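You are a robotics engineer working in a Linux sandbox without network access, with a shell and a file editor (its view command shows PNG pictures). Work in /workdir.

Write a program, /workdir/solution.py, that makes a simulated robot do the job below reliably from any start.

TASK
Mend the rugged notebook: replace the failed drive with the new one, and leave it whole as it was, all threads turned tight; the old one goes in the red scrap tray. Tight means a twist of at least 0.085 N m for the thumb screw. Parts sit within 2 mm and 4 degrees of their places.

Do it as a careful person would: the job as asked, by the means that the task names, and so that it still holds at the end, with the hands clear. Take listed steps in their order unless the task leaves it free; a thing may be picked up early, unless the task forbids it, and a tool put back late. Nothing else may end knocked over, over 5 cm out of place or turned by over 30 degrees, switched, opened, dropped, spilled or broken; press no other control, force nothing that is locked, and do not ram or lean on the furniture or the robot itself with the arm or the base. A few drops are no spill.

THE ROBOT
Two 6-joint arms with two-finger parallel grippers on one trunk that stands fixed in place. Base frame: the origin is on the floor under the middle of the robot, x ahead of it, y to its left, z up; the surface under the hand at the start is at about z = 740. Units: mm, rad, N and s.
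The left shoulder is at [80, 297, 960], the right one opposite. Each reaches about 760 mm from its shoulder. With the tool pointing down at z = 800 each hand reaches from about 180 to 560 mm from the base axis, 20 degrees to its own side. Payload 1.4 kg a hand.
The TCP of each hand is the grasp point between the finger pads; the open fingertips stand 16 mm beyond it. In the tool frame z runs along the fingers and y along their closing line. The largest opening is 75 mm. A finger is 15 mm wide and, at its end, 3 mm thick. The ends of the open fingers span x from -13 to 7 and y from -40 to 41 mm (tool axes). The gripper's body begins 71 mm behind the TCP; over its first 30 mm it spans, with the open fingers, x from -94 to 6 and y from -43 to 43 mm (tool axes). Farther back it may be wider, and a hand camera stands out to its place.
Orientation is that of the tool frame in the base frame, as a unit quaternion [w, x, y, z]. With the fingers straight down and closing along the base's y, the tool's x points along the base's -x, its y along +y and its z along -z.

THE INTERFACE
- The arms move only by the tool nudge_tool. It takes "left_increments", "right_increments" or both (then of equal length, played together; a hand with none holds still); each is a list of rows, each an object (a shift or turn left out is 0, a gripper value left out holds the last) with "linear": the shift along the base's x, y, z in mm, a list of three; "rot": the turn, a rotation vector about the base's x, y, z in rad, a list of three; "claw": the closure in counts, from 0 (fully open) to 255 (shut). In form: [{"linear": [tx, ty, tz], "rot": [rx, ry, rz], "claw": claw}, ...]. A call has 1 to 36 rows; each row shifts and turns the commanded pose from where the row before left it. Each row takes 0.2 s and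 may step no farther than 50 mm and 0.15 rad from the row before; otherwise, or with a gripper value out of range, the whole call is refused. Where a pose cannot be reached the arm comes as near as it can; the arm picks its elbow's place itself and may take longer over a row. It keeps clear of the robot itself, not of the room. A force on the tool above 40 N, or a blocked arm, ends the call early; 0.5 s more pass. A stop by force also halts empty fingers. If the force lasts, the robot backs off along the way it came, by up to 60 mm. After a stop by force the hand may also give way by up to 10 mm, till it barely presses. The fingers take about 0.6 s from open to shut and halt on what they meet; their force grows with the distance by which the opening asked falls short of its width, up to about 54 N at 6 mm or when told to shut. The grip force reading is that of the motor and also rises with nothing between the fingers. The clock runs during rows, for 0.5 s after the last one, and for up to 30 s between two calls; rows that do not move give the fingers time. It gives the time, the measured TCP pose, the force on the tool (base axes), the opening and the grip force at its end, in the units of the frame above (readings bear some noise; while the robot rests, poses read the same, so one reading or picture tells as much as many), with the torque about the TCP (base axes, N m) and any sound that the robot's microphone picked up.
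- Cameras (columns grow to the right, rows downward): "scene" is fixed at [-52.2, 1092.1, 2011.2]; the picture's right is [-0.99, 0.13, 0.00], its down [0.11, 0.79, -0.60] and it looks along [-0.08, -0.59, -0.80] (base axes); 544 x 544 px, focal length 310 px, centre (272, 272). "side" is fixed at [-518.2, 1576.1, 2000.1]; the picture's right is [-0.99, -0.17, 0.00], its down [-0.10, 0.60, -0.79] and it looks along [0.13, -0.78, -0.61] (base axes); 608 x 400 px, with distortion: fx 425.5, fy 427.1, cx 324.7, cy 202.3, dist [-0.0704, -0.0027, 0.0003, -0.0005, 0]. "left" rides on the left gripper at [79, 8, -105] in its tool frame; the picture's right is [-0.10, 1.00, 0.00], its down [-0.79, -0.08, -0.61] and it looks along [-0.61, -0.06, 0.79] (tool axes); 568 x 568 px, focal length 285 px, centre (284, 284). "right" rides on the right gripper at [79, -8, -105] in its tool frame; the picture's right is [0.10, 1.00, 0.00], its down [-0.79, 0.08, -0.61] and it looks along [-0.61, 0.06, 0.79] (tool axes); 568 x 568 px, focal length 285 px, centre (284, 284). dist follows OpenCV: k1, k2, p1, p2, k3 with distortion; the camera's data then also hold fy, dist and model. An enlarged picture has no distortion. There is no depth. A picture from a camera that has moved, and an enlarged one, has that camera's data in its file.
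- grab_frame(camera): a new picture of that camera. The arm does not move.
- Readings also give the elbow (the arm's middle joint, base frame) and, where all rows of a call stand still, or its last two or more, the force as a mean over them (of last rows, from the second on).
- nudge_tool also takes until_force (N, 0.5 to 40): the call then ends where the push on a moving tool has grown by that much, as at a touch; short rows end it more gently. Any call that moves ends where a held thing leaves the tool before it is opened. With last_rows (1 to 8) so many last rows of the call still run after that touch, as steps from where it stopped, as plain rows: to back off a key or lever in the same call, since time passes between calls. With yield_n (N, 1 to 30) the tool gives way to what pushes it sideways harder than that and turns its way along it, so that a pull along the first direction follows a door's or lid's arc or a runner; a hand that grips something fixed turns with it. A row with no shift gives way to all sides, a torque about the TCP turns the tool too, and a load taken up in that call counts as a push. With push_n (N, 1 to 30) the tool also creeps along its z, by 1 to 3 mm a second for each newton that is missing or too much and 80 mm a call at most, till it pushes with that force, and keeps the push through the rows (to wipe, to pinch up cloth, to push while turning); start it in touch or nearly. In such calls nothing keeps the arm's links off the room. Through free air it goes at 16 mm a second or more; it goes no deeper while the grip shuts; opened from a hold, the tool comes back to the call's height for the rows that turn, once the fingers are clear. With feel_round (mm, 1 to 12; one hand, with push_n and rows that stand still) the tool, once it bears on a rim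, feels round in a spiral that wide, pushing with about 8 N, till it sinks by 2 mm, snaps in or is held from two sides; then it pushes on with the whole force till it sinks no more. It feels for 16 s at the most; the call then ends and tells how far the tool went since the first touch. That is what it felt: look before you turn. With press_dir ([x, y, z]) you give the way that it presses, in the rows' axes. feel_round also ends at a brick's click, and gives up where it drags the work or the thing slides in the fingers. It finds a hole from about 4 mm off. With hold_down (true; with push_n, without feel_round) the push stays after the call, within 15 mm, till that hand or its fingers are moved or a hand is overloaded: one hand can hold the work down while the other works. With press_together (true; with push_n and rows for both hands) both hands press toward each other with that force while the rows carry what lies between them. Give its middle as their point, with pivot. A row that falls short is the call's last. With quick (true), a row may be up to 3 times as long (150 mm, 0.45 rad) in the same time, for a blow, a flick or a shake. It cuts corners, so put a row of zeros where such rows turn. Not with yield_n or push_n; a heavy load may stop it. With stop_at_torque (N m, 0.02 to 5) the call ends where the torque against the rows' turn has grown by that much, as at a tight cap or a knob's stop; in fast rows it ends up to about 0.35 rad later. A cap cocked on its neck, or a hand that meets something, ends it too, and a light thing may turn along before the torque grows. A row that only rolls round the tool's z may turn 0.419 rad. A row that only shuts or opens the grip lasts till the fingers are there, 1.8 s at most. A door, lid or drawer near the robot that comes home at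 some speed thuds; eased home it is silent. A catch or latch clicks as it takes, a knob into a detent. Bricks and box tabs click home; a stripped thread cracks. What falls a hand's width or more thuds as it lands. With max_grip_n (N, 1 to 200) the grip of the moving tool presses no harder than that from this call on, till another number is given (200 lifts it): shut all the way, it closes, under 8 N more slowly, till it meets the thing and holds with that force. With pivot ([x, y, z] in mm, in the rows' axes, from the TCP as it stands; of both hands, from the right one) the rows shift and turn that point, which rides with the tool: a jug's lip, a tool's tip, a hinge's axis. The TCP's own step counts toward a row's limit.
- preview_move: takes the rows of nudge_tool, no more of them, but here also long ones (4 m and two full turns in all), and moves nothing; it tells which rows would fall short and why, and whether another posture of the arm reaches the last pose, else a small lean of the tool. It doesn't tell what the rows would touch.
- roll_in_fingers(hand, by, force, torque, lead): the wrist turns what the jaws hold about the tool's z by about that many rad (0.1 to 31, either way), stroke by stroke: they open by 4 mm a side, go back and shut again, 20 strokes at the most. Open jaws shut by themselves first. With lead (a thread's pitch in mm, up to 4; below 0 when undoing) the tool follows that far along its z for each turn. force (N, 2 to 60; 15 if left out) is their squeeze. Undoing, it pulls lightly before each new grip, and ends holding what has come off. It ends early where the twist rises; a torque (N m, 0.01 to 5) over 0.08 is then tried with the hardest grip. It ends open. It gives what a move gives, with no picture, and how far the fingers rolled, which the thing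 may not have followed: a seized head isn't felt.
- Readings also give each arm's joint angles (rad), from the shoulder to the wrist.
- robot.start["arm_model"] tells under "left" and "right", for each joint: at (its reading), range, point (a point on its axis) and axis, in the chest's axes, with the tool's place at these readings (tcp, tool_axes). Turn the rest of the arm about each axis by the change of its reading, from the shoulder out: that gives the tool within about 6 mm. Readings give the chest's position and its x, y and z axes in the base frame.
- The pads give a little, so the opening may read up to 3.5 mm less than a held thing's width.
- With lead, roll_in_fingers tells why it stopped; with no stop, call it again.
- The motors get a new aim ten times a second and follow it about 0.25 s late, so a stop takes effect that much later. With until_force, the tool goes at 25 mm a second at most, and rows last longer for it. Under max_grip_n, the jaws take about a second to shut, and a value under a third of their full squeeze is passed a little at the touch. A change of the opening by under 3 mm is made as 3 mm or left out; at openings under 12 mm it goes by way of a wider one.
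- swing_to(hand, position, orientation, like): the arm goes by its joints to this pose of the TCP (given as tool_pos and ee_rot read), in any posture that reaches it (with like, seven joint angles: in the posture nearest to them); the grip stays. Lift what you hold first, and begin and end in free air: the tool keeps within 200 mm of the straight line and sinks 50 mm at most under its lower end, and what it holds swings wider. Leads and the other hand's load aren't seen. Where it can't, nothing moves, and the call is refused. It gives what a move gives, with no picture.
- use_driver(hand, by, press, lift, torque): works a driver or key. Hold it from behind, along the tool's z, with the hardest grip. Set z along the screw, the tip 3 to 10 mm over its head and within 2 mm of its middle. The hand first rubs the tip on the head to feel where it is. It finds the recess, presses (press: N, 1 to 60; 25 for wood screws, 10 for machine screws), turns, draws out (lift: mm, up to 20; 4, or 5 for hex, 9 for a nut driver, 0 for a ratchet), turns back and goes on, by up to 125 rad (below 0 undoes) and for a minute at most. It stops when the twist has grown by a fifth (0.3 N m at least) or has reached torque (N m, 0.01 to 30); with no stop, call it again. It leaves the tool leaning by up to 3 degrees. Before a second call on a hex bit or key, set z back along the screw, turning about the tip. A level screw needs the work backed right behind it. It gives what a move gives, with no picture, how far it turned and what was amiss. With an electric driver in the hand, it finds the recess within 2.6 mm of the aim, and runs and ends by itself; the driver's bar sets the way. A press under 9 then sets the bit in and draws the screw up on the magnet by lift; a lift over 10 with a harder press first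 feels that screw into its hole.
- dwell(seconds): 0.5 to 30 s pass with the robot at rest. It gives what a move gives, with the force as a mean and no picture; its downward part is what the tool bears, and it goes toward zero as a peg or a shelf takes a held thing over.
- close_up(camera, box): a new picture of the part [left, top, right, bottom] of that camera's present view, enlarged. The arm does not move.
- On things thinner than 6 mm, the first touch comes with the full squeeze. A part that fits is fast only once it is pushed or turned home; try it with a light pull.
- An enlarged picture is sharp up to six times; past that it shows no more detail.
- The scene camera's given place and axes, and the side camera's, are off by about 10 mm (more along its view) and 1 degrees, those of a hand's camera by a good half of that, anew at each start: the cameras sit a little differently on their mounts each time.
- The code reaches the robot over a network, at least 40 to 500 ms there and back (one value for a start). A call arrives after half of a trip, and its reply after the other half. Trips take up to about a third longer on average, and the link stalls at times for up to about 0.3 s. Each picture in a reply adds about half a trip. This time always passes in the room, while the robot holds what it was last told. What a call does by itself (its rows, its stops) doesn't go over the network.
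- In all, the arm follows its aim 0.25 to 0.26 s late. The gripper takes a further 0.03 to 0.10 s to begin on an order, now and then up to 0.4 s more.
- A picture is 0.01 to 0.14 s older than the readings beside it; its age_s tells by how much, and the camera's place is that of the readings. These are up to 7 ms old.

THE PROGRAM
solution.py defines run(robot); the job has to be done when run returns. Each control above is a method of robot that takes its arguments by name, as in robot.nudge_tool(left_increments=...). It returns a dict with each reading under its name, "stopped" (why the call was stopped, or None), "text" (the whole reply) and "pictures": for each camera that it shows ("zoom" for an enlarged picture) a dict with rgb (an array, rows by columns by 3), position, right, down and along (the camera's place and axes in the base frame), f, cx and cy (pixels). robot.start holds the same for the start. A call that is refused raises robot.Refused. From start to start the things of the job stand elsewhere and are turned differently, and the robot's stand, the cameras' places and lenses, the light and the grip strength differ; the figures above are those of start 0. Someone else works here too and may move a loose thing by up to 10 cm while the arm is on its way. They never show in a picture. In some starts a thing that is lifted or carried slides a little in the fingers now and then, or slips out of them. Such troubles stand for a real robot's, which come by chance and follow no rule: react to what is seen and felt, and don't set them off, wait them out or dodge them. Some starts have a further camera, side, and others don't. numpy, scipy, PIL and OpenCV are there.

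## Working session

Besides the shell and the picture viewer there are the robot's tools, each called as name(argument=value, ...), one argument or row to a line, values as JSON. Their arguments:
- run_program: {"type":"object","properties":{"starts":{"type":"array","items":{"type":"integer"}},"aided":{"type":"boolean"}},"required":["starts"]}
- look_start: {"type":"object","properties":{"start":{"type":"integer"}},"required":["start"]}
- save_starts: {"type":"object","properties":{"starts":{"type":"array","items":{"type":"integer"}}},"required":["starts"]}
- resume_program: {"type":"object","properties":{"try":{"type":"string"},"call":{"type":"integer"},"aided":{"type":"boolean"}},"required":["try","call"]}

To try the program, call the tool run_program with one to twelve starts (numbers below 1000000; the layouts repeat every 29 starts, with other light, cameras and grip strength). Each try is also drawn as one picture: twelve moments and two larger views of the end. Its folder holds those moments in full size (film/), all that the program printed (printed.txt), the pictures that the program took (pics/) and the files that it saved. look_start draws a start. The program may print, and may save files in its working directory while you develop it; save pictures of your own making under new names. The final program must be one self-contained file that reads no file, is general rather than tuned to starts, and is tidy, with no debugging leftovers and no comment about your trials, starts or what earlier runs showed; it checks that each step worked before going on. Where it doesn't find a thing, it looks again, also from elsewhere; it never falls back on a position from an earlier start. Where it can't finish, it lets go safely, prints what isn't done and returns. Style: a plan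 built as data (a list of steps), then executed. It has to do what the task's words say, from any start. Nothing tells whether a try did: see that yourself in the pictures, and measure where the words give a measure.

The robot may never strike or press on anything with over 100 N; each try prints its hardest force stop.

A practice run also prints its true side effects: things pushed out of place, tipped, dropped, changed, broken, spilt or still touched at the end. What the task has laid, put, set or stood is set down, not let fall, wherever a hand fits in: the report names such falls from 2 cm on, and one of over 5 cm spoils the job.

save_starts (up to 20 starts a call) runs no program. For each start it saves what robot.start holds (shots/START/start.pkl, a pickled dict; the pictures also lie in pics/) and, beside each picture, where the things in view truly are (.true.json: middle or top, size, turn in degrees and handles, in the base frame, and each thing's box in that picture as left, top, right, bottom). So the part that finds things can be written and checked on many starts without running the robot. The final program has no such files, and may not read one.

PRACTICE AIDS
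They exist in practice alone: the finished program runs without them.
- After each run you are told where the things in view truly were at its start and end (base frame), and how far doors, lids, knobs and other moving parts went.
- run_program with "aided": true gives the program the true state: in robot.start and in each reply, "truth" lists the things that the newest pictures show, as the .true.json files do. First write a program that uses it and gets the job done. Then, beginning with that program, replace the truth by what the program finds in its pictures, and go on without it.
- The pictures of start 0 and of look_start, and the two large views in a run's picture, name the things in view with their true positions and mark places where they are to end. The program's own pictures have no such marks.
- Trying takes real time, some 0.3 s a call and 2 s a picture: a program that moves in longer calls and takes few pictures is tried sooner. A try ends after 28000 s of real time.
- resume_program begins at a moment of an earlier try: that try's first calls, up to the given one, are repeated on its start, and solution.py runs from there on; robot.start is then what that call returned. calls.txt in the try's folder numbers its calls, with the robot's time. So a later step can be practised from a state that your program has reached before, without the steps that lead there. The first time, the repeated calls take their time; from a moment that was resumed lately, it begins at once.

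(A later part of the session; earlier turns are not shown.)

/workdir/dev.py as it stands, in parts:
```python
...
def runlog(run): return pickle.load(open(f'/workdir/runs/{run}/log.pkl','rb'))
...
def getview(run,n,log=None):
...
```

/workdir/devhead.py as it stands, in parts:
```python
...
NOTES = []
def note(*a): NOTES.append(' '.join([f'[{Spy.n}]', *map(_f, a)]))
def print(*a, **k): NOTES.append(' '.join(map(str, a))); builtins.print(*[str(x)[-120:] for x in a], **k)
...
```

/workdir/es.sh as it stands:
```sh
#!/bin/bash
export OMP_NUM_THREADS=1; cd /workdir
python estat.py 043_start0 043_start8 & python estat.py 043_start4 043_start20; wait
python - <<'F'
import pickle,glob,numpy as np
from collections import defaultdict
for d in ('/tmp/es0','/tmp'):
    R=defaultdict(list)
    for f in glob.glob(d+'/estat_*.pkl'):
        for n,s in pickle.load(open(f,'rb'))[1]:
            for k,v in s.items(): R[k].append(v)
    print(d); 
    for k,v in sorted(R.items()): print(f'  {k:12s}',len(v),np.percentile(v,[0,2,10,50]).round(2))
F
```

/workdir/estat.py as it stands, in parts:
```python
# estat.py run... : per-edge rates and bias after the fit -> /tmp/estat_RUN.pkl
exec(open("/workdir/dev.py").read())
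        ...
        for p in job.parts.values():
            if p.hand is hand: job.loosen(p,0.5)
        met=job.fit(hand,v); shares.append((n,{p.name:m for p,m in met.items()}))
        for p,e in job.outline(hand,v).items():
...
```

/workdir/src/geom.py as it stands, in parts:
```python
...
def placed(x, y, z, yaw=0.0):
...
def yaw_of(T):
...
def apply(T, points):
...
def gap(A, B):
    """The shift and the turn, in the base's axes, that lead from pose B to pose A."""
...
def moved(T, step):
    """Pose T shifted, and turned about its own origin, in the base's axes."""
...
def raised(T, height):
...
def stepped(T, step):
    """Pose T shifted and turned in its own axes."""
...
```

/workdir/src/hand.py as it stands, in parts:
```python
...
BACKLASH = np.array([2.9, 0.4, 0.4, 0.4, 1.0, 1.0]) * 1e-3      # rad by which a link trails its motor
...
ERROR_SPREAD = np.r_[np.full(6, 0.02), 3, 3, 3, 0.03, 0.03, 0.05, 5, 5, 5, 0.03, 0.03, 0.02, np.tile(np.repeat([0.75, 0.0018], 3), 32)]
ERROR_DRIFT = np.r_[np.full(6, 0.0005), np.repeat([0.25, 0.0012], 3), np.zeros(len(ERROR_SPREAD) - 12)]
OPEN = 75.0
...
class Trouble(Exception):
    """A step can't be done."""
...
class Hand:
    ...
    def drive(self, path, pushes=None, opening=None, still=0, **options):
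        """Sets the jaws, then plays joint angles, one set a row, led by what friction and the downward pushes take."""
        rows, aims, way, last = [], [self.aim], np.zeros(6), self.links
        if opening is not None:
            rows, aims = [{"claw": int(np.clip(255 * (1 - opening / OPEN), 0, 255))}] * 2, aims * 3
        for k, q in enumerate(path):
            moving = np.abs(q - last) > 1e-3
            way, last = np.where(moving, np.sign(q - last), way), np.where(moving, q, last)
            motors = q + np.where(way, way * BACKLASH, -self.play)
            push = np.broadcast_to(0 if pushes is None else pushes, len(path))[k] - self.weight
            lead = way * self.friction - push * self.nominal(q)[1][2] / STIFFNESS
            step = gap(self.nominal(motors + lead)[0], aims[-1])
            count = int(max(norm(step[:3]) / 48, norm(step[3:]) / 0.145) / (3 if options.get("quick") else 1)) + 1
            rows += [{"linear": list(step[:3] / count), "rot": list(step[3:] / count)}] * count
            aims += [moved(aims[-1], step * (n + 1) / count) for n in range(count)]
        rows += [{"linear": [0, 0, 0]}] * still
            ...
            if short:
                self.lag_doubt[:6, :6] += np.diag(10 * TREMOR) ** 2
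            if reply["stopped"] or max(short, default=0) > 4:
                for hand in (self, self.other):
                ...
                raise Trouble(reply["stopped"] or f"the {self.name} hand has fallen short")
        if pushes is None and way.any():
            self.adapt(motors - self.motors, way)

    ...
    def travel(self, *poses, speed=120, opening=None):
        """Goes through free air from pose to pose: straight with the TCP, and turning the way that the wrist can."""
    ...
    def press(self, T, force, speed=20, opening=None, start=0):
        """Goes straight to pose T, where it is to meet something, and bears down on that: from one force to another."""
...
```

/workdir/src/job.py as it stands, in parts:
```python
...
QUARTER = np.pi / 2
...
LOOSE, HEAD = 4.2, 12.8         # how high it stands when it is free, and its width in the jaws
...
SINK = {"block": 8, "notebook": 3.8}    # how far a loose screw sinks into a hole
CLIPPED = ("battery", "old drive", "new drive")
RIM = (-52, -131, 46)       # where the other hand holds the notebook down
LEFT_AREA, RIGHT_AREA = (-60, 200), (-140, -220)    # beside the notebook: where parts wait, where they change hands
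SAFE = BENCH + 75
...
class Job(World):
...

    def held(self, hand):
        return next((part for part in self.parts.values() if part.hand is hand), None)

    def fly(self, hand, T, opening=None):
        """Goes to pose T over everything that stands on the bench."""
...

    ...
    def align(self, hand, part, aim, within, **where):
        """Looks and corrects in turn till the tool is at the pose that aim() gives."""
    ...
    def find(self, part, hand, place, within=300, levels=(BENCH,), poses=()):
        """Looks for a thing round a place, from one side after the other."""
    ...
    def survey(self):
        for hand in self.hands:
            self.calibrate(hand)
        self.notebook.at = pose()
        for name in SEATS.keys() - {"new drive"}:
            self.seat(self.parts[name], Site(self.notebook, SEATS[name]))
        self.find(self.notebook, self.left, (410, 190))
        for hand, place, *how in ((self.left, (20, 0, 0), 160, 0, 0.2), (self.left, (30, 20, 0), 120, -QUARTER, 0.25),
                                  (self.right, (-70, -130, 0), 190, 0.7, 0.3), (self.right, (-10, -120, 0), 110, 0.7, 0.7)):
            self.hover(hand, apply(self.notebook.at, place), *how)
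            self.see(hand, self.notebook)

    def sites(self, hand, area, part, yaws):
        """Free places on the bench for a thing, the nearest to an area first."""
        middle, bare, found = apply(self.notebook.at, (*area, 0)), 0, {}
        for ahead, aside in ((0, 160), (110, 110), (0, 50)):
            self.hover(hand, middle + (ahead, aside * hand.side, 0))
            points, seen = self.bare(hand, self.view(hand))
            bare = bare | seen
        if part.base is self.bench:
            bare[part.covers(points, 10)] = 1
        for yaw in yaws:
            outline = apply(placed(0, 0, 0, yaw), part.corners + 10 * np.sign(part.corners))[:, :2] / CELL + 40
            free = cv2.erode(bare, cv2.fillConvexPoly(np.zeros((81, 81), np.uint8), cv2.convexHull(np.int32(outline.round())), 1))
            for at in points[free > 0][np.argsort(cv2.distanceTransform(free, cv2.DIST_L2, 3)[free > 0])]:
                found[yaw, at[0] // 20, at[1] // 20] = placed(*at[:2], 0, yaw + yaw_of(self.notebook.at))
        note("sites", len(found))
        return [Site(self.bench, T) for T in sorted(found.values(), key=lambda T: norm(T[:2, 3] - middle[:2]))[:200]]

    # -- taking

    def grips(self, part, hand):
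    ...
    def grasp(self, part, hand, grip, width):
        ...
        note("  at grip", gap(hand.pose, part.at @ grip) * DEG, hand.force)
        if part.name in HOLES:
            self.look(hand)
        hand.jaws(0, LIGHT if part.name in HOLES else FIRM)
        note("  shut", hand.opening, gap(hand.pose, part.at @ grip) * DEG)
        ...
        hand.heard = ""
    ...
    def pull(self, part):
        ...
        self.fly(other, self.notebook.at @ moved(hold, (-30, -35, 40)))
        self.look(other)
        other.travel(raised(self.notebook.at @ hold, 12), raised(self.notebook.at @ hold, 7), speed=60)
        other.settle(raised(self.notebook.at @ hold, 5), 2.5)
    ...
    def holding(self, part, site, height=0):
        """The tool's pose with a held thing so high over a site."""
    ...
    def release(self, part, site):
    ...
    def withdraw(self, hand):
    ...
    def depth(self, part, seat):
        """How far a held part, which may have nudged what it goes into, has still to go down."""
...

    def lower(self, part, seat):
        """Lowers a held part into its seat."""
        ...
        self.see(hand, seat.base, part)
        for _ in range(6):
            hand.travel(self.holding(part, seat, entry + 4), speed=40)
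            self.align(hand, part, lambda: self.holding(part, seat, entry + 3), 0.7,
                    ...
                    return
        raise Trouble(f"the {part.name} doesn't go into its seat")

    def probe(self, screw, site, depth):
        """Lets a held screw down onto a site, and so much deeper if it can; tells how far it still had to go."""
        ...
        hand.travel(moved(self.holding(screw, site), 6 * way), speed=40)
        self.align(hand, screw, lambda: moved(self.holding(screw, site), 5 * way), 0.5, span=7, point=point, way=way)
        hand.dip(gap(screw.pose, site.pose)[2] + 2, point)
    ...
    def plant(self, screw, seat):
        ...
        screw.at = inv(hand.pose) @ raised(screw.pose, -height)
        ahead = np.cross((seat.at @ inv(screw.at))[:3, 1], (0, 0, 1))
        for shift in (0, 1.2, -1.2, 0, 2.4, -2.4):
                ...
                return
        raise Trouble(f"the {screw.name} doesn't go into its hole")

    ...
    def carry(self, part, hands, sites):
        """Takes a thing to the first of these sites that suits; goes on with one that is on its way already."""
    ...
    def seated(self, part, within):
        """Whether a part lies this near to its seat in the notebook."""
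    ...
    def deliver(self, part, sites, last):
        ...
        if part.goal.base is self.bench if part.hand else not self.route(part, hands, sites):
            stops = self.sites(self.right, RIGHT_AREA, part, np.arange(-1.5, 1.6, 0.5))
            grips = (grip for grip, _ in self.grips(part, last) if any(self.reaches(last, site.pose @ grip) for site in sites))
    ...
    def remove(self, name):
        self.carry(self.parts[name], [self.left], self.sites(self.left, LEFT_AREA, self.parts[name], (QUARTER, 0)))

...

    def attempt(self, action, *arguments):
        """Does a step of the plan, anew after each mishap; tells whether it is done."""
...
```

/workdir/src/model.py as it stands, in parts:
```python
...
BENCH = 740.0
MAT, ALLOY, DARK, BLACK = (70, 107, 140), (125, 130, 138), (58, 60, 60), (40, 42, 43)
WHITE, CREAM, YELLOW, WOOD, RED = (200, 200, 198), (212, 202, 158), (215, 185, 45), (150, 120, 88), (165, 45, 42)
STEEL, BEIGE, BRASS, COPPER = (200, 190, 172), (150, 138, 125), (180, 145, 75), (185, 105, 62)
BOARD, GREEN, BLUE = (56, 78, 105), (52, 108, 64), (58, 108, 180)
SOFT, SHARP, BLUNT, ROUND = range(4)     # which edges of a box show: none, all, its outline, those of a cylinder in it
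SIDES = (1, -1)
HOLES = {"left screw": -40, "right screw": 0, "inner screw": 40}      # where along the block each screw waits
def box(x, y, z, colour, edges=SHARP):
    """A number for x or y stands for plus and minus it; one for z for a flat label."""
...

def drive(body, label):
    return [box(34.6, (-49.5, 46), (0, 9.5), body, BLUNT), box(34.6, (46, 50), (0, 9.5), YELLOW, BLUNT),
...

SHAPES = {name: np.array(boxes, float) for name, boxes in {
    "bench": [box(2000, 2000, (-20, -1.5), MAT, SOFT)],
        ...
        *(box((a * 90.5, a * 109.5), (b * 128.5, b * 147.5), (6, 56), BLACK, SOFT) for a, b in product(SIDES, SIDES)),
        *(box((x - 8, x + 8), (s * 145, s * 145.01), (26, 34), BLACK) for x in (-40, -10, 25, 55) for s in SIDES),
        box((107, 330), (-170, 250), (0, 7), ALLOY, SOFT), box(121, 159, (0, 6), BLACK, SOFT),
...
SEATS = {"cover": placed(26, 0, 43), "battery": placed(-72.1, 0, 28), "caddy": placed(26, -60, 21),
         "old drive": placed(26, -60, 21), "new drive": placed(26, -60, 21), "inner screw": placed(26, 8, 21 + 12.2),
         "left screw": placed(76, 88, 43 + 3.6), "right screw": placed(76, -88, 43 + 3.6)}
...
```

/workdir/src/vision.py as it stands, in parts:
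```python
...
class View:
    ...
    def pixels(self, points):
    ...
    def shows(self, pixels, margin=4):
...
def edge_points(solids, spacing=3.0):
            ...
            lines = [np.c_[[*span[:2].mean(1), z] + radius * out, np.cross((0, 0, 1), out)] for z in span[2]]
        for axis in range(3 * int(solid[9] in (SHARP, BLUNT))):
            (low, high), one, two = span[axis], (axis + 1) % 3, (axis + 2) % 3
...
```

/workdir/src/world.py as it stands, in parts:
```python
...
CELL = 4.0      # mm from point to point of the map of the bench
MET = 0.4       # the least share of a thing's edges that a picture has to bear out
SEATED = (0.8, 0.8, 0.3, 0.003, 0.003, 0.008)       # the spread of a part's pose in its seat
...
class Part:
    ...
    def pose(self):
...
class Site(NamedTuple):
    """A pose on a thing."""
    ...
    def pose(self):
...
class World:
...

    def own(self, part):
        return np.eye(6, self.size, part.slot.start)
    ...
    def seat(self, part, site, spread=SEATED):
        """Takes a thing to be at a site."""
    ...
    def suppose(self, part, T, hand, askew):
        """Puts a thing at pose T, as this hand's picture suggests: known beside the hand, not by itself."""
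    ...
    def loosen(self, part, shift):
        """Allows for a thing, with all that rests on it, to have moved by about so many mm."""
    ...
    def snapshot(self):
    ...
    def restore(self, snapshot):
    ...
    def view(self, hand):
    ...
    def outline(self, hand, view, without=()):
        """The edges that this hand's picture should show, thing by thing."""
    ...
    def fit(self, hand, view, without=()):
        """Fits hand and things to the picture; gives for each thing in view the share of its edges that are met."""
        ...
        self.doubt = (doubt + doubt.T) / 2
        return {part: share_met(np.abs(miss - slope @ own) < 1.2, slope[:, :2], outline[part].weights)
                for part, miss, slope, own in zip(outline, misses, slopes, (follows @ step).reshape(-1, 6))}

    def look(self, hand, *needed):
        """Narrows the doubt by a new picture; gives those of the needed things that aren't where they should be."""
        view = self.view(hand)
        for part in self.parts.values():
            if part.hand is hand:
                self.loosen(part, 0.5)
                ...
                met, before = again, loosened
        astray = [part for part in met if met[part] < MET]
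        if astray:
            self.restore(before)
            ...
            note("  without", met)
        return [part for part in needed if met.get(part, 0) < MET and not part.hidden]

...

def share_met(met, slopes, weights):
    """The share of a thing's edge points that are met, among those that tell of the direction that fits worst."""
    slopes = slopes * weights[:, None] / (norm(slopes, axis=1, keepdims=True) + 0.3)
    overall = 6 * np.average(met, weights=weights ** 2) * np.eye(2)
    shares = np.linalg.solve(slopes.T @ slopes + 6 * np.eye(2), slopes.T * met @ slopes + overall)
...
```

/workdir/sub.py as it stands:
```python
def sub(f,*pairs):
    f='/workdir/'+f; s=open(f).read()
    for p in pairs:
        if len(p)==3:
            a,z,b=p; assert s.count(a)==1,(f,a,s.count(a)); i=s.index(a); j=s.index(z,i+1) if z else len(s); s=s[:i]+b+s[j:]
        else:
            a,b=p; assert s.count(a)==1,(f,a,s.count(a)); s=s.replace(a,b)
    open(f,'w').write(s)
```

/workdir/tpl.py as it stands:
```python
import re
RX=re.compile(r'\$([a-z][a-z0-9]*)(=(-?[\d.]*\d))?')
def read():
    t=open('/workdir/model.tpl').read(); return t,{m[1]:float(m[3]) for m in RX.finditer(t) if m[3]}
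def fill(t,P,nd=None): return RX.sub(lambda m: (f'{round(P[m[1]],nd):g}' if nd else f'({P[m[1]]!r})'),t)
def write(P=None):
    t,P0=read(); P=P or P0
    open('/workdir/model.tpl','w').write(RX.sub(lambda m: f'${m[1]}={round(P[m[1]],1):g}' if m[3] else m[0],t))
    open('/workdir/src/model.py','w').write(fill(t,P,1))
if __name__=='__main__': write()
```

View /tmp/a.png

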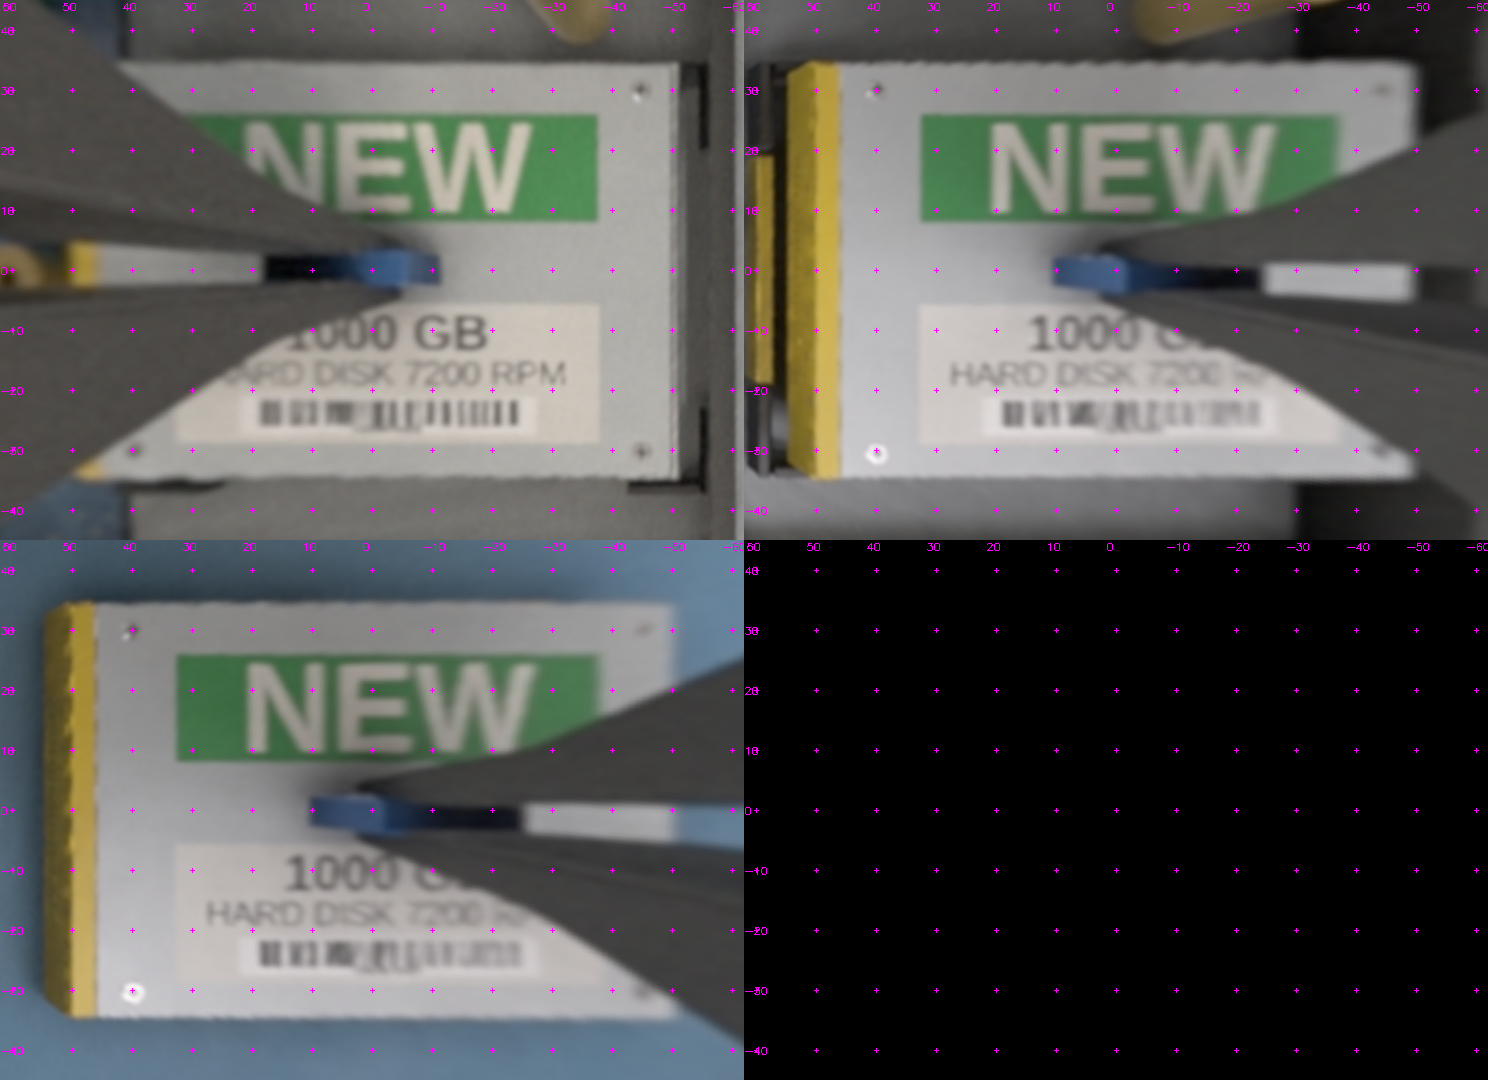

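```bash
cd /workdir && export OMP_NUM_THREADS=1; python - <<'E'
from sub import sub
sub('model.tpl',
('def drive(body, label):','SHAPES = {','''def drive(lid, label):
    return [box($dw=34.6, ($dy0=-49.7, $dys=46), (0, $dhl=7.5), DARK, BLUNT), box($dw, ($dy0, $dys), ($dhl, $dh=9.4), lid, BLUNT),
            box($dw, ($dys, $dy1=50), (0, $dh), YELLOW, BLUNT), box($dtw=2.5, $dtl=11, ($dh, $dth=20.5), BLUE),
            box(($dlx0=8, $dlx1=26.2), ($dly0=-37.3, $dly1=32.9), $dhp=9.6, label), box(($dwx0=-28.5, $dwx1=-5.3), ($dly0, $dly1), $dhp, WHITE)]


'''),
("$tx0=52.7, $ty0=72.2), ($tx1=55.3, $ty1=74.4), (2, $tz=24)","$tx0=52.7, $ty0=72.3), ($tx1=54.8, $ty1=74.3), (1.4, $tz=23.4)"),
("$ask=37.5, (0, 11), ALLOY)","$ask=37.5, (0, 11), ALLOY, SOFT)"),
("($gz=25.6 - 1, $gz), GREEN)","(24, $gz=25.8), GREEN, SOFT)"),
("[box($kx=20, $ky=60, (0, $kz=16), WOOD)]","[box($kx=20, $ky=60, (0, $kz=16), WOOD), *(box(2.5, (y - 2.5, y + 2.5), $kz, DARK) for y in HOLES.values())]"),
("box(($kx0=14.3, $kx1=36.1), ($ky0=35.9, $ky1=62), ($pz, $kz=16), COPPER)","box(($kx0=14.3, $kx1=36.1), ($ky0=35.9, $ky1=62), ($pz, $kh=25), COPPER)"),
("(s * 145, s * 145.01), (26, 34)","(s * 145, s * 145.3), (26.2, 34)"),
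("which edges of a box show: none, all, its outline,","which edges of a box show: none, all, its level outline,"),
("$fz=31.6","$fz=31.3"),("$pr=5.7","$pr=5.9"),("$iz=30.7","$iz=31"),
)
sub('src/vision.py',("range(3 * int(solid[9] in (SHARP, BLUNT)))","range({SHARP: 3, BLUNT: 2}.get(solid[9], 0))"))
sub('src/hand.py',
("rows, aims, way, last = [], [self.aim], np.zeros(6), self.links","rows, aims, way, last, turned = [], [self.aim], np.zeros(6), self.links, self.links"),
("            way, last = np.where(moving,","            turned = np.where(moving & (way * (q - last) < 0), last, turned)\n            way, last = np.where(moving,"),
("        if pushes is None and way.any():","        self.play = np.clip(turned - self.motors, -BACKLASH, BACKLASH)\n        if pushes is None and way.any():"),
("ERROR_DRIFT = np.r_[np.full(6, 0.0005),","ERROR_DRIFT = np.r_[0.0015, np.full(5, 0.0005),"))
sub('src/world.py',
("        return {part: share_met(","    def look(","""        return {part: share_met(miss - slope @ own, slope, outline[part].weights)
                for part, miss, slope, own in zip(outline, misses, slopes, (follows @ step).reshape(-1, 6))}

"""),
("def share_met(met, slopes, weights):","    overall =",'''def share_met(misses, slopes, weights):
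    """The share of a thing's edge points that are met, among those that tell of the direction that fits worst."""
    met = np.abs(misses) < 0.9 + 0.25 * norm(slopes[:, :3], axis=1)
    slopes = slopes[:, :2] * weights[:, None] / (norm(slopes[:, :2], axis=1, keepdims=True) + 0.3)
'''))
E
grep -n "COPPER" old/src6/model.py | cut -c1-140; python tpl.py; time ./es.sh | tail -12
```

```text
6:STEEL, BEIGE, BRASS, COPPER = (175, 175, 175), (150, 138, 125), (180, 145, 75), (185, 105, 62)
61:        box((14.3, 36.1), (35.9, 62), (21.6, 16), COPPER), box((23, 31), (38, 110), (24, 28), COPPER, SOFT),
/tmp
  battery      204 [0.01 0.6  0.7  0.94]
  block        365 [0.01 0.16 0.45 0.78]
  caddy        140 [0.07 0.55 0.8  0.95]
  cover        376 [0.06 0.55 0.69 0.93]
  inner screw  146 [0.16 0.48 0.77 1.  ]
  left screw   278 [0.03 0.27 0.58 0.92]
  new drive    242 [0.16 0.33 0.53 0.76]
  notebook     679 [0.   0.34 0.58 0.85]
  old drive    301 [0.   0.31 0.7  0.94]
  right screw  287 [0.07 0.33 0.56 0.89]
  tray         264 [0.   0.   0.02 0.74]
real	4m48.910s
user	8m19.926s
sys	0m5.379s
```

```bash
cd /workdir && export OMP_NUM_THREADS=1; python - <<'E'
from sub import sub
sub('estat.py',("            if p.hand is hand: job.loosen(p,0.5)\n","            if p.at is not None and p is not job.bench: job.loosen(p,2)\n        hand.wander=(5*ERROR_DRIFT)**2\n"),("[::1]","[::2]"))
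E
time ./es.sh | tail -12; python erep.py 300 notebook | cut -c1-130; for p in new_drive old_drive tray block caddy left_screw cover battery; do echo "-- $p"; python erep.py 200 $p | cut -c1-130; done
```

```text
/tmp
  battery      99 [0.06 0.58 0.74 0.95]
  block        181 [0.38 0.49 0.57 0.84]
  caddy        67 [0.52 0.71 0.89 0.96]
  cover        185 [0.36 0.68 0.77 0.93]
  inner screw  72 [0.68 0.75 0.85 1.  ]
  left screw   136 [0.38 0.55 0.77 0.96]
  new drive    119 [0.52 0.63 0.66 0.8 ]
  notebook     340 [0.49 0.54 0.65 0.89]
  old drive    147 [0.47 0.72 0.84 0.95]
  right screw  143 [0.48 0.6  0.75 0.95]
  tray         129 [0.07 0.5  0.72 0.93]
2 * -119.5 44.3  | n 2531 found 1.00 met 0.81 d [0.   0.5  0.49] con 1.32/1.40
5 * -145.0 7.3  | n 1992 found 1.00 met 0.84 d [-0.    0.03  0.47] con 1.03/1.10
6 107.0 * 46.0  | n 1286 found 0.57 met 0.42 d [ 0.51  0.   -0.01] con 0.13/0.61
10 * -107.1 46.0  | n 618 found 1.00 met 0.47 d [-0.    0.6  -0.18] con 1.24/1.37
12 103.8 * 46.0  | n 1962 found 0.95 met 0.74 d [-0.02 -0.    0.34] con 0.44/0.70
38 57.7 * 25.8  | n 1206 found 1.00 met 1.00 d [ 0.14  0.   -0.56] con 1.31/1.40
39 36.1 * 25.0  | n 406 found 1.00 met 0.76 d [0.19 0.   0.68] con 0.78/1.34
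41 * 64.8 31.3 C | n 404 found 1.00 met 1.00 d [ 0.    0.03 -0.31] con 1.49/0.88
43 z43.0 C | n 443 found 1.00 met 0.99 d [-0.25  0.   -0.31] con 1.51/0.88
44 flank  | n 320 found 0.88 met 0.53 d [-0.19  0.   -0.  ] con 1.14/1.40
54 * -6.4 26.1 C | n 443 found 0.99 met 0.90 d [-0.   -0.03 -0.33] con 0.95/0.88
-- new_drive
0 * -49.7 0.0  | n 1056 found 0.12 met 0.09 d [ 0.   -0.07 -0.18] con -0.88/1.37
3 -2.5 * 20.5 C | n 225 found 0.84 met 0.73 d [-0.05  0.   -0.45] con 0.29/0.88
3 2.5 * 20.5  | n 236 found 0.78 met 0.42 d [-0.04 -0.    0.89] con 0.28/1.04
4 * -37.3 9.6  | n 426 found 1.00 met 0.39 d [-0.    0.48  0.43] con 0.95/1.40
-- old_drive
1 -34.6 * 9.4  | n 501 found 0.81 met 0.79 d [ 0.05  0.   -0.34] con 0.70/1.14
3 2.5 * 20.5  | n 433 found 0.97 met 0.62 d [ 0.13 -0.    0.44] con 0.59/1.40
4 26.2 * 9.6  | n 2108 found 0.92 met 0.92 d [0.06 0.   0.33] con 0.47/1.14
-- tray
0 * 72.3 23.4  | n 281 found 0.94 met 0.61 d [-0.    0.4   0.31] con 0.36/1.40
3 -52.7 * 23.4  | n 490 found 0.99 met 0.89 d [-0.31 -0.    0.38] con 0.70/1.14
3 -54.8 * 1.4  | n 1071 found 1.00 met 0.96 d [ 0.25  0.   -0.34] con 0.85/1.40
-- block
0 * 60.0 0.0  | n 599 found 0.77 met 0.66 d [-0.    0.11  0.26] con 0.52/1.08
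0 20.0 * 0.0  | n 1050 found 0.75 met 0.58 d [ 0.13  0.   -0.01] con 0.32/1.08
-- caddy
1 -26.8 * 12.2  | n 1182 found 0.86 met 0.41 d [-0.18 -0.    0.02] con 0.38/0.73
3 * 37.9 12.2  | n 466 found 0.72 met 0.66 d [-0.   -0.07 -0.04] con 0.29/0.41
6 36.9 * 12.2  | n 816 found 1.00 met 1.00 d [ 0.05  0.   -0.32] con 1.16/1.37
9 * -36.9 21.0 C | n 210 found 1.00 met 0.97 d [ 0.   -0.38 -0.57] con 0.90/0.88
-- left_screw
-- cover
0 * 118.0 3.6  | n 1375 found 0.68 met 0.61 d [ 0.   -0.09  0.38] con 0.13/1.04
0 -61.2 * 3.6  | n 2413 found 0.94 met 0.81 d [0.16 0.   0.39] con 0.65/1.04
2 * -31.6 12.1  | n 224 found 1.00 met 0.83 d [-0.    0.2   0.74] con 0.63/0.61
2 * 31.6 12.1 C | n 291 found 0.93 met 0.79 d [-0.    0.24  0.32] con 0.55/0.88
2 -5.8 * 12.1  | n 530 found 0.65 met 0.42 d [0.14 0.   0.13] con 0.21/0.61
2 -5.8 * 12.1 C | n 1685 found 0.99 met 0.85 d [ 0.21  0.   -0.43] con 0.57/0.88
2 5.8 * 12.1  | n 2303 found 0.85 met 0.77 d [-0.12  0.    0.3 ] con 0.45/0.61
-- battery
0 * -104.8 26.2  | n 380 found 1.00 met 0.98 d [0.   0.17 0.4 ] con 0.99/1.04
0 26.0 * 1.0  | n 1065 found 0.95 met 0.78 d [ 0.2  -0.    0.32] con 0.55/1.04
0 26.0 * 26.2  | n 1446 found 0.90 met 0.81 d [ 0.1  0.  -0.3] con 0.74/1.37
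1 23.9 * 28.4  | n 365 found 0.95 met 0.90 d [ 0.36  0.   -0.31] con 0.99/1.04
real	6m14.667s
user	10m36.319s
sys	0m8.091s
```

```bash
cd /workdir && export OMP_NUM_THREADS=1; python - <<'E'
from sub import sub
sub('model.tpl',("($dy0=-49.7, $dys=46), (0, $dhl=7.5), DARK, BLUNT)","($dy0=-49.9, $dys=46), (0, $dhl=7.4), DARK, SOFT)"),("$dly0=-37.3","$dly0=-37"),("$kh=25","$kh=25.6"),("$nz=7.3","$nz=7.5"),("$by=107.1","$by=106.7"),("$abh=21","$abh=20.6"))
sub('src/world.py',
("MET = 0.4       # the least share of a thing's edges that a picture has to bear out","MET, WELL_MET = 0.45, 0.62      # the share of a thing's edges that a picture has to bear out, and that it should"),
("    def own(self, part):","""    def held(self, hand):
        return next((part for part in self.parts.values() if part.hand is hand), None)

    def own(self, part):"""),
("        view = self.view(hand)\n        for part in self.parts.values():\n            if part.hand is hand:","        astray = [part for part in met if met[part] < MET]\n",'''        view, held, wanted = self.view(hand), self.held(hand), {*needed, *(part.base for part in needed)}
        if held:
            self.loosen(held, 0.5)
            wanted |= {held, held.goal.base}
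        before = self.snapshot()
        met = self.fit(hand, view)
        note("look", met)
        doubtful = [part for part in met if part in wanted and met[part] < WELL_MET]
        if doubtful:
            fitted = self.snapshot()
            self.restore(before)
            hand.wander = (6 * ERROR_DRIFT) ** 2
            for part in doubtful:
                self.loosen(part, 3)
            loosened = self.snapshot()
            again = self.fit(hand, view)
            note("  loosened", again)
            if sum(max(again.get(part, 0), MET) - max(met[part], MET) for part in met if part in wanted) > 0.08:
                met, before = again, loosened
            else:
                self.restore(fitted)
'''))
sub('src/job.py',
("    def held(self, hand):","    def fly(",""),
("        if part.name in HOLES:\n            self.look(hand)\n","        if part.name in HOLES:\n            self.look(hand, part.base)\n"),
("        self.look(other)\n","        self.look(other, self.notebook)\n"))
E
python tpl.py; cat > fp.py <<'E'
# false positives: a part is supposed where it isn't
exec(open('/workdir/dev.py').read())
from collections import defaultdict
R=defaultdict(list); rng=np.random.default_rng(0)
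for run in sys.argv[1:]:
    L=runlog(run)
    for n in sorted(L['views'])[::2]:
        job,hand,v=getview(run,n,L)
        if n<35: continue
        job.view=lambda h: v; cam=inv(hand.pose@hand.mount); vis=lambda T: (lambda at: at[2]<230 and v.shows(v.pixels(at),40))(apply(cam@T,(0,0,8)))
        s=job.snapshot(); nb,blk=job.notebook,job.parts['block']
        screws=[job.parts[k] for k in HOLES]; free=[p for p in screws if not p.hand]
        socks=[Site(blk,placed(0,y,16)) for y in HOLES.values()]+[Site(nb,raised(SEATS[k],LOOSE)) for k in HOLES if job.seated(job.parts['cover'],3)!=(k=='inner screw')]
        socks=[x for x in socks if vis(x.pose) and all(norm(gap(p.pose,x.pose)[:3])>25 for p in screws)]
        tests=[]
        if socks:
            x=socks[rng.integers(len(socks))]; p=max(free,key=lambda p:norm(gap(p.pose,hand.pose)[:3])); tests.append((p,'screw@'+x.base.name,lambda p=p,x=x: job.seat(p,x)))
        c=[p for p in job.parts.values() if p.base and p.name in('cover','battery','caddy','old drive','new drive','tray','block') and p.base is not nb and vis(p.at)]
        if c:
            p=c[rng.integers(len(c))]; a=rng.uniform(0,6.3); d=rng.uniform(20,60)
            tests.append((p,p.name,lambda p=p: setattr(p,'at',stepped(p.at,[d*np.cos(a),d*np.sin(a),0,0,0,0]))))
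        for p,name,f in tests:
            job.restore(s); f(); NOTES.clear(); seen=not job.look(hand,p)
            R[name].append((seen,max([float(x) for x in re.findall(p.name+r':([\d.]+)',' '.join(NOTES))],default=0),run[9:],n))
for k,v in sorted(R.items()): print(k,len(v),sum(x[0] for x in v),[x[1:] for x in sorted(v)[-5:]])
E
time (python fp.py 043_start0 043_start8 & python fp.py 043_start4 043_start20; wait)
```

```text
battery 9 0 [(0.13, '8', 64), (0.14, '8', 799), (0.24, '0', 639), (0.25, '8', 597), (0.41, '8', 274)]
block 36 1 [(0.18, '0', 152), (0.21, '0', 147), (0.23, '0', 172), (0.47, '8', 454), (0.6, '0', 131)]
caddy 2 0 [(0.15, '0', 428), (0.15, '0', 529)]
cover 6 2 [(0.07, '8', 409), (0.1, '8', 590), (0.21, '0', 420), (0.76, '8', 282), (0.9, '0', 315)]
new drive 2 0 [(0.08, '0', 480), (0.1, '0', 496)]
old drive 2 0 [(0.06, '0', 473), (0.16, '0', 667)]
screw@block 17 0 [(0.22, '8', 153), (0.24, '0', 147), (0.26, '8', 216), (0.31, '0', 382), (0.43, '8', 132)]
screw@notebook 16 0 [(0.26, '8', 482), (0.26, '8', 504), (0.27, '0', 442), (0.29, '8', 424), (0.32, '0', 446)]
tray 5 0 [(0.01, '8', 442), (0.03, '8', 450), (0.08, '0', 541), (0.2, '0', 551), (0.29, '0', 485)]
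battery 7 0 [(0.16, '20', 894), (0.18, '20', 311), (0.18, '4', 306), (0.25, '4', 314), (0.25, '4', 1173)]
block 40 5 [(0.64, '20', 385), (0.67, '4', 140), (0.72, '4', 378), (0.77, '20', 400), (0.77, '20', 578)]
caddy 1 0 [(0.08, '4', 805)]
cover 4 0 [(0.07, '20', 418), (0.09, '20', 554), (0.22, '4', 910), (0.53, '20', 661)]
new drive 3 0 [(0.02, '4', 524), (0.11, '20', 518), (0.16, '20', 460)]
old drive 2 0 [(0.04, '4', 500), (0.33, '4', 495)]
screw@block 26 0 [(0.24, '4', 44), (0.25, '20', 784), (0.26, '20', 777), (0.33, '20', 152), (0.33, '20', 173)]
screw@notebook 26 0 [(0.25, '20', 530), (0.25, '4', 475), (0.28, '20', 441), (0.31, '20', 412), (0.44, '20', 695)]
tray 3 1 [(0.01, '4', 519), (0.09, '20', 480), (0.72, '4', 511)]
real	3m28.345s
user	6m18.803s
sys	0m5.002s
```

```bash
cd /workdir && export OMP_NUM_THREADS=1; python - <<'E'
from sub import sub
sub('src/world.py',
("        return [part for part in needed if met.get(part, 0) < MET and not part.hidden]",
"""        seen = [thing for part in met if met[part] >= MET for thing in (part, part.base)]
        return [part for part in needed if part not in seen and not part.hidden]"""))
sub('src/job.py',
("        for _ in range(6):\n            hand.travel(self.holding(part, seat, entry + 4)","        raise Trouble(f\"the {part.name} doesn't go into its seat\")",
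'''        for site in self.around(part, seat, 0):
            hand.travel(self.holding(part, site, entry + 4), speed=40)
            self.align(hand, part, lambda: self.holding(part, site, entry + 3), 0.7,
                       span=np.abs(part.corners).max(), point=part.at[:3, 3])
            hand.press(self.holding(part, site, entry - 4), 1, 15)
            if self.depth(part, seat) < entry - 1.5:
                hand.press(self.holding(part, site), 3, 15)
                if self.depth(part, seat) < proud:
                    return
'''),
("    def lower(self, part, seat):",'''    def around(self, part, seat, height):
        """The sites, so high over a seat, at which a held part is tried one after the other."""
        aside = (seat.at @ inv(part.at))[:3, 1] * [1, 1, 0]
        return [Site(seat.base, moved(seat.at, a * np.cross(aside, (0, 0, 1)) + b * aside + (0, 0, height))) for a, b in FEELERS]

    def lower(self, part, seat):'''),
("        ahead = np.cross((seat.at","        raise Trouble(f\"the {screw.name} doesn't go into its hole\")",
'''        for site in self.around(screw, seat, entry):
            if self.probe(screw, site, entry) < entry / 2:
                return
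'''),
("self.align(hand, screw, lambda: moved(","self.align(hand, site.base, lambda: moved("),
("CLIPPED = (","FEELERS = ((0, 0), (0, 0), (1.2, 0), (-1.2, 0), (0, 1), (0, -1), (2.4, 0), (-2.4, 0))     # ahead of the hand, and aside\nCLIPPED = ("),
("        for hand in self.hands:\n            part = self.held(hand)\n            if part and hand.opening < 2:","    def attempt(",
'''        for hand in self.hands:
            hand.drive([], still=2)
            part = self.held(hand)
            if part and hand.opening < 2:
                self.drop(part)
            elif part and norm(gap(hand.pose, self.holding(part, part.origin))[:3]) < 6:
                self.release(part, part.origin)
            elif not part and hand.pose[2, 3] < SAFE:
                self.withdraw(hand)
        if isinstance(trouble, Unseen):
            part, hand = trouble.part, trouble.hand
            if part.hand:
                self.loosen(part, 6)
            elif part.base is not self.bench:
                self.find(part.base, hand, part.base.at[:3, 3], 150)
            if part.base is self.bench or part.base and part.name not in HOLES and self.look(hand, part):
                self.find(part, hand, part.at[:3, 3], 150, {BENCH, round(part.at[2, 3] / 3 - BENCH / 3) * 3 + BENCH})

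    def drop(self, part):
        """Looks for a thing that has slipped out of the fingers, below where that happened."""
        hand, fell, origin = part.hand, part.pose, part.origin.pose
        if part.name in HOLES:
            self.seat(part, min(part.origin, part.goal, key=lambda site: norm(gap(site.pose, fell)[:3])))
            return self.withdraw(hand)
        self.suppose(part, placed(*fell[:2, 3], BENCH, yaw_of(fell)), hand, True)
        self.withdraw(hand)
        middle = (fell[:3, 3] + origin[:3, 3]) / 2
        self.find(part, hand, middle, norm(fell[:3, 3] - middle) + 80, (BENCH + 10, BENCH + 38), [raised(origin, 3)])

'''),
("        self.carry(self.parts[name], [self.left], self.sites(self.left, LEFT_AREA, self.parts[name], (QUARTER, 0)))",
"        part = self.parts[name]\n        self.carry(part, [self.left], [] if part.hand else self.sites(self.left, LEFT_AREA, part, (QUARTER, 0)))"),
("            stops = self.sites(","            stops = [] if part.hand else self.sites("),
)
E
grep -n "slip\|left the tool" runs/0[34]*/notes.txt | cut -c1-150 | head -30
```

```text
runs/034_start9/notes.txt:210:[259] STOP stopped in row 11 (left hand): the held thing left the tool; the commanded pose is now the measured one
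runs/034_start9/notes.txt:212:stopped in row 11 (left hand): the held thing left the tool; the commanded pose is now the measured one
runs/034_start9/notes.txt:295:[361] STOP stopped in row 15 (left hand): the held thing left the tool; the commanded pose is now the measured one
runs/034_start9/notes.txt:296:stopped in row 15 (left hand): the held thing left the tool; the commanded pose is now the measured one
runs/037_start9/notes.txt:291:[386] STOP stopped in row 4 (left hand): the held thing left the tool; the commanded pose is now the measured one
runs/037_start9/notes.txt:292:stopped in row 4 (left hand): the held thing left the tool; the commanded pose is now the measured one
runs/039_start11/notes.txt:71:[85] STOP stopped in row 3 (left hand): the held thing left the tool; the commanded pose is now the measured one
runs/039_start11/notes.txt:72:stopped in row 3 (left hand): the held thing left the tool; the commanded pose is now the measured one
runs/039_start20/notes.txt:58:[68] STOP stopped in row 21 (left hand): the held thing left the tool; the commanded pose is now the measured one
runs/039_start20/notes.txt:59:stopped in row 21 (left hand): the held thing left the tool; the commanded pose is now the measured one
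runs/039_start20/notes.txt:65:[87] STOP stopped in row 19 (left hand): the held thing left the tool; the commanded pose is now the measured one
runs/039_start20/notes.txt:66:stopped in row 19 (left hand): the held thing left the tool; the commanded pose is now the measured one
runs/040_start20/notes.txt:114:[148] STOP stopped in row 3 (left hand): the held thing left the tool; the commanded pose is now the measured one
runs/040_start20/notes.txt:115:stopped in row 3 (left hand): the held thing left the tool; the commanded pose is now the measured one
runs/040_start20/notes.txt:765:[927] STOP stopped in row 13 (left hand): the held thing left the tool; the commanded pose is now the measured one
runs/040_start20/notes.txt:766:stopped in row 13 (left hand): the held thing left the tool; the commanded pose is now the measured one
runs/040_start20/notes.txt:772:[939] STOP stopped in row 20 (left hand): the held thing left the tool; the commanded pose is now the measured one
runs/040_start20/notes.txt:773:stopped in row 20 (left hand): the held thing left the tool; the commanded pose is now the measured one
runs/040_start20/notes.txt:883:[1075] STOP stopped in row 17 (left hand): the held thing left the tool; the commanded pose is now the measured one
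runs/040_start20/notes.txt:884:stopped in row 17 (left hand): the held thing left the tool; the commanded pose is now the measured one
runs/040_start20/notes.txt:896:[1094] STOP stopped in row 18 (left hand): the held thing left the tool; the commanded pose is now the measured one
runs/040_start20/notes.txt:897:stopped in row 18 (left hand): the held thing left the tool; the commanded pose is now the measured one
runs/040_start20/notes.txt:910:[1115] STOP stopped in row 17 (left hand): the held thing left the tool; the commanded pose is now the measured one
runs/040_start20/notes.txt:911:stopped in row 17 (left hand): the held thing left the tool; the commanded pose is now the measured one
runs/040_start20/notes.txt:920:[1129] STOP stopped in row 18 (left hand): the held thing left the tool; the commanded pose is now the measured one
runs/040_start20/notes.txt:921:stopped in row 18 (left hand): the held thing left the tool; the commanded pose is now the measured one
runs/041_start13/notes.txt:302:[386] STOP stopped in row 11 (left hand): the held thing left the tool; the commanded pose is now the measured one
runs/041_start13/notes.txt:304:stopped in row 11 (left hand): the held thing left the tool; the commanded pose is now the measured one
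runs/041_start4/notes.txt:30:[43] STOP stopped in row 12 (left hand): the held thing left the tool; the commanded pose is now the measured one
runs/041_start4/notes.txt:32:stopped in row 12 (left hand): the held thing left the tool; the commanded pose is now the measured one
```

```bash
cd /workdir && export OMP_NUM_THREADS=1; python build.py && timeout 300 python plantest.py 1 0 9 2>&1 | tail -5 | cut -c1-200; df -h /workdir | tail -1
```

```text
0 1 18s 2.0 battery:l52/0.25>be[-56,204] cover:l12/0.25>be[-64,324] old dri:l5/0.25>be[-176,-180] old dri:r22/0.55>tr new dri:l5/0.25>no 
9 1 15s 2.1 battery:l52/0.25>be[-72,204] cover:l12/0.25>be[-64,324] old dri:l5/0.45>tr new dri:l5/0.25>no 
/dev/vda        252G  3.1G   79G   4% /
```

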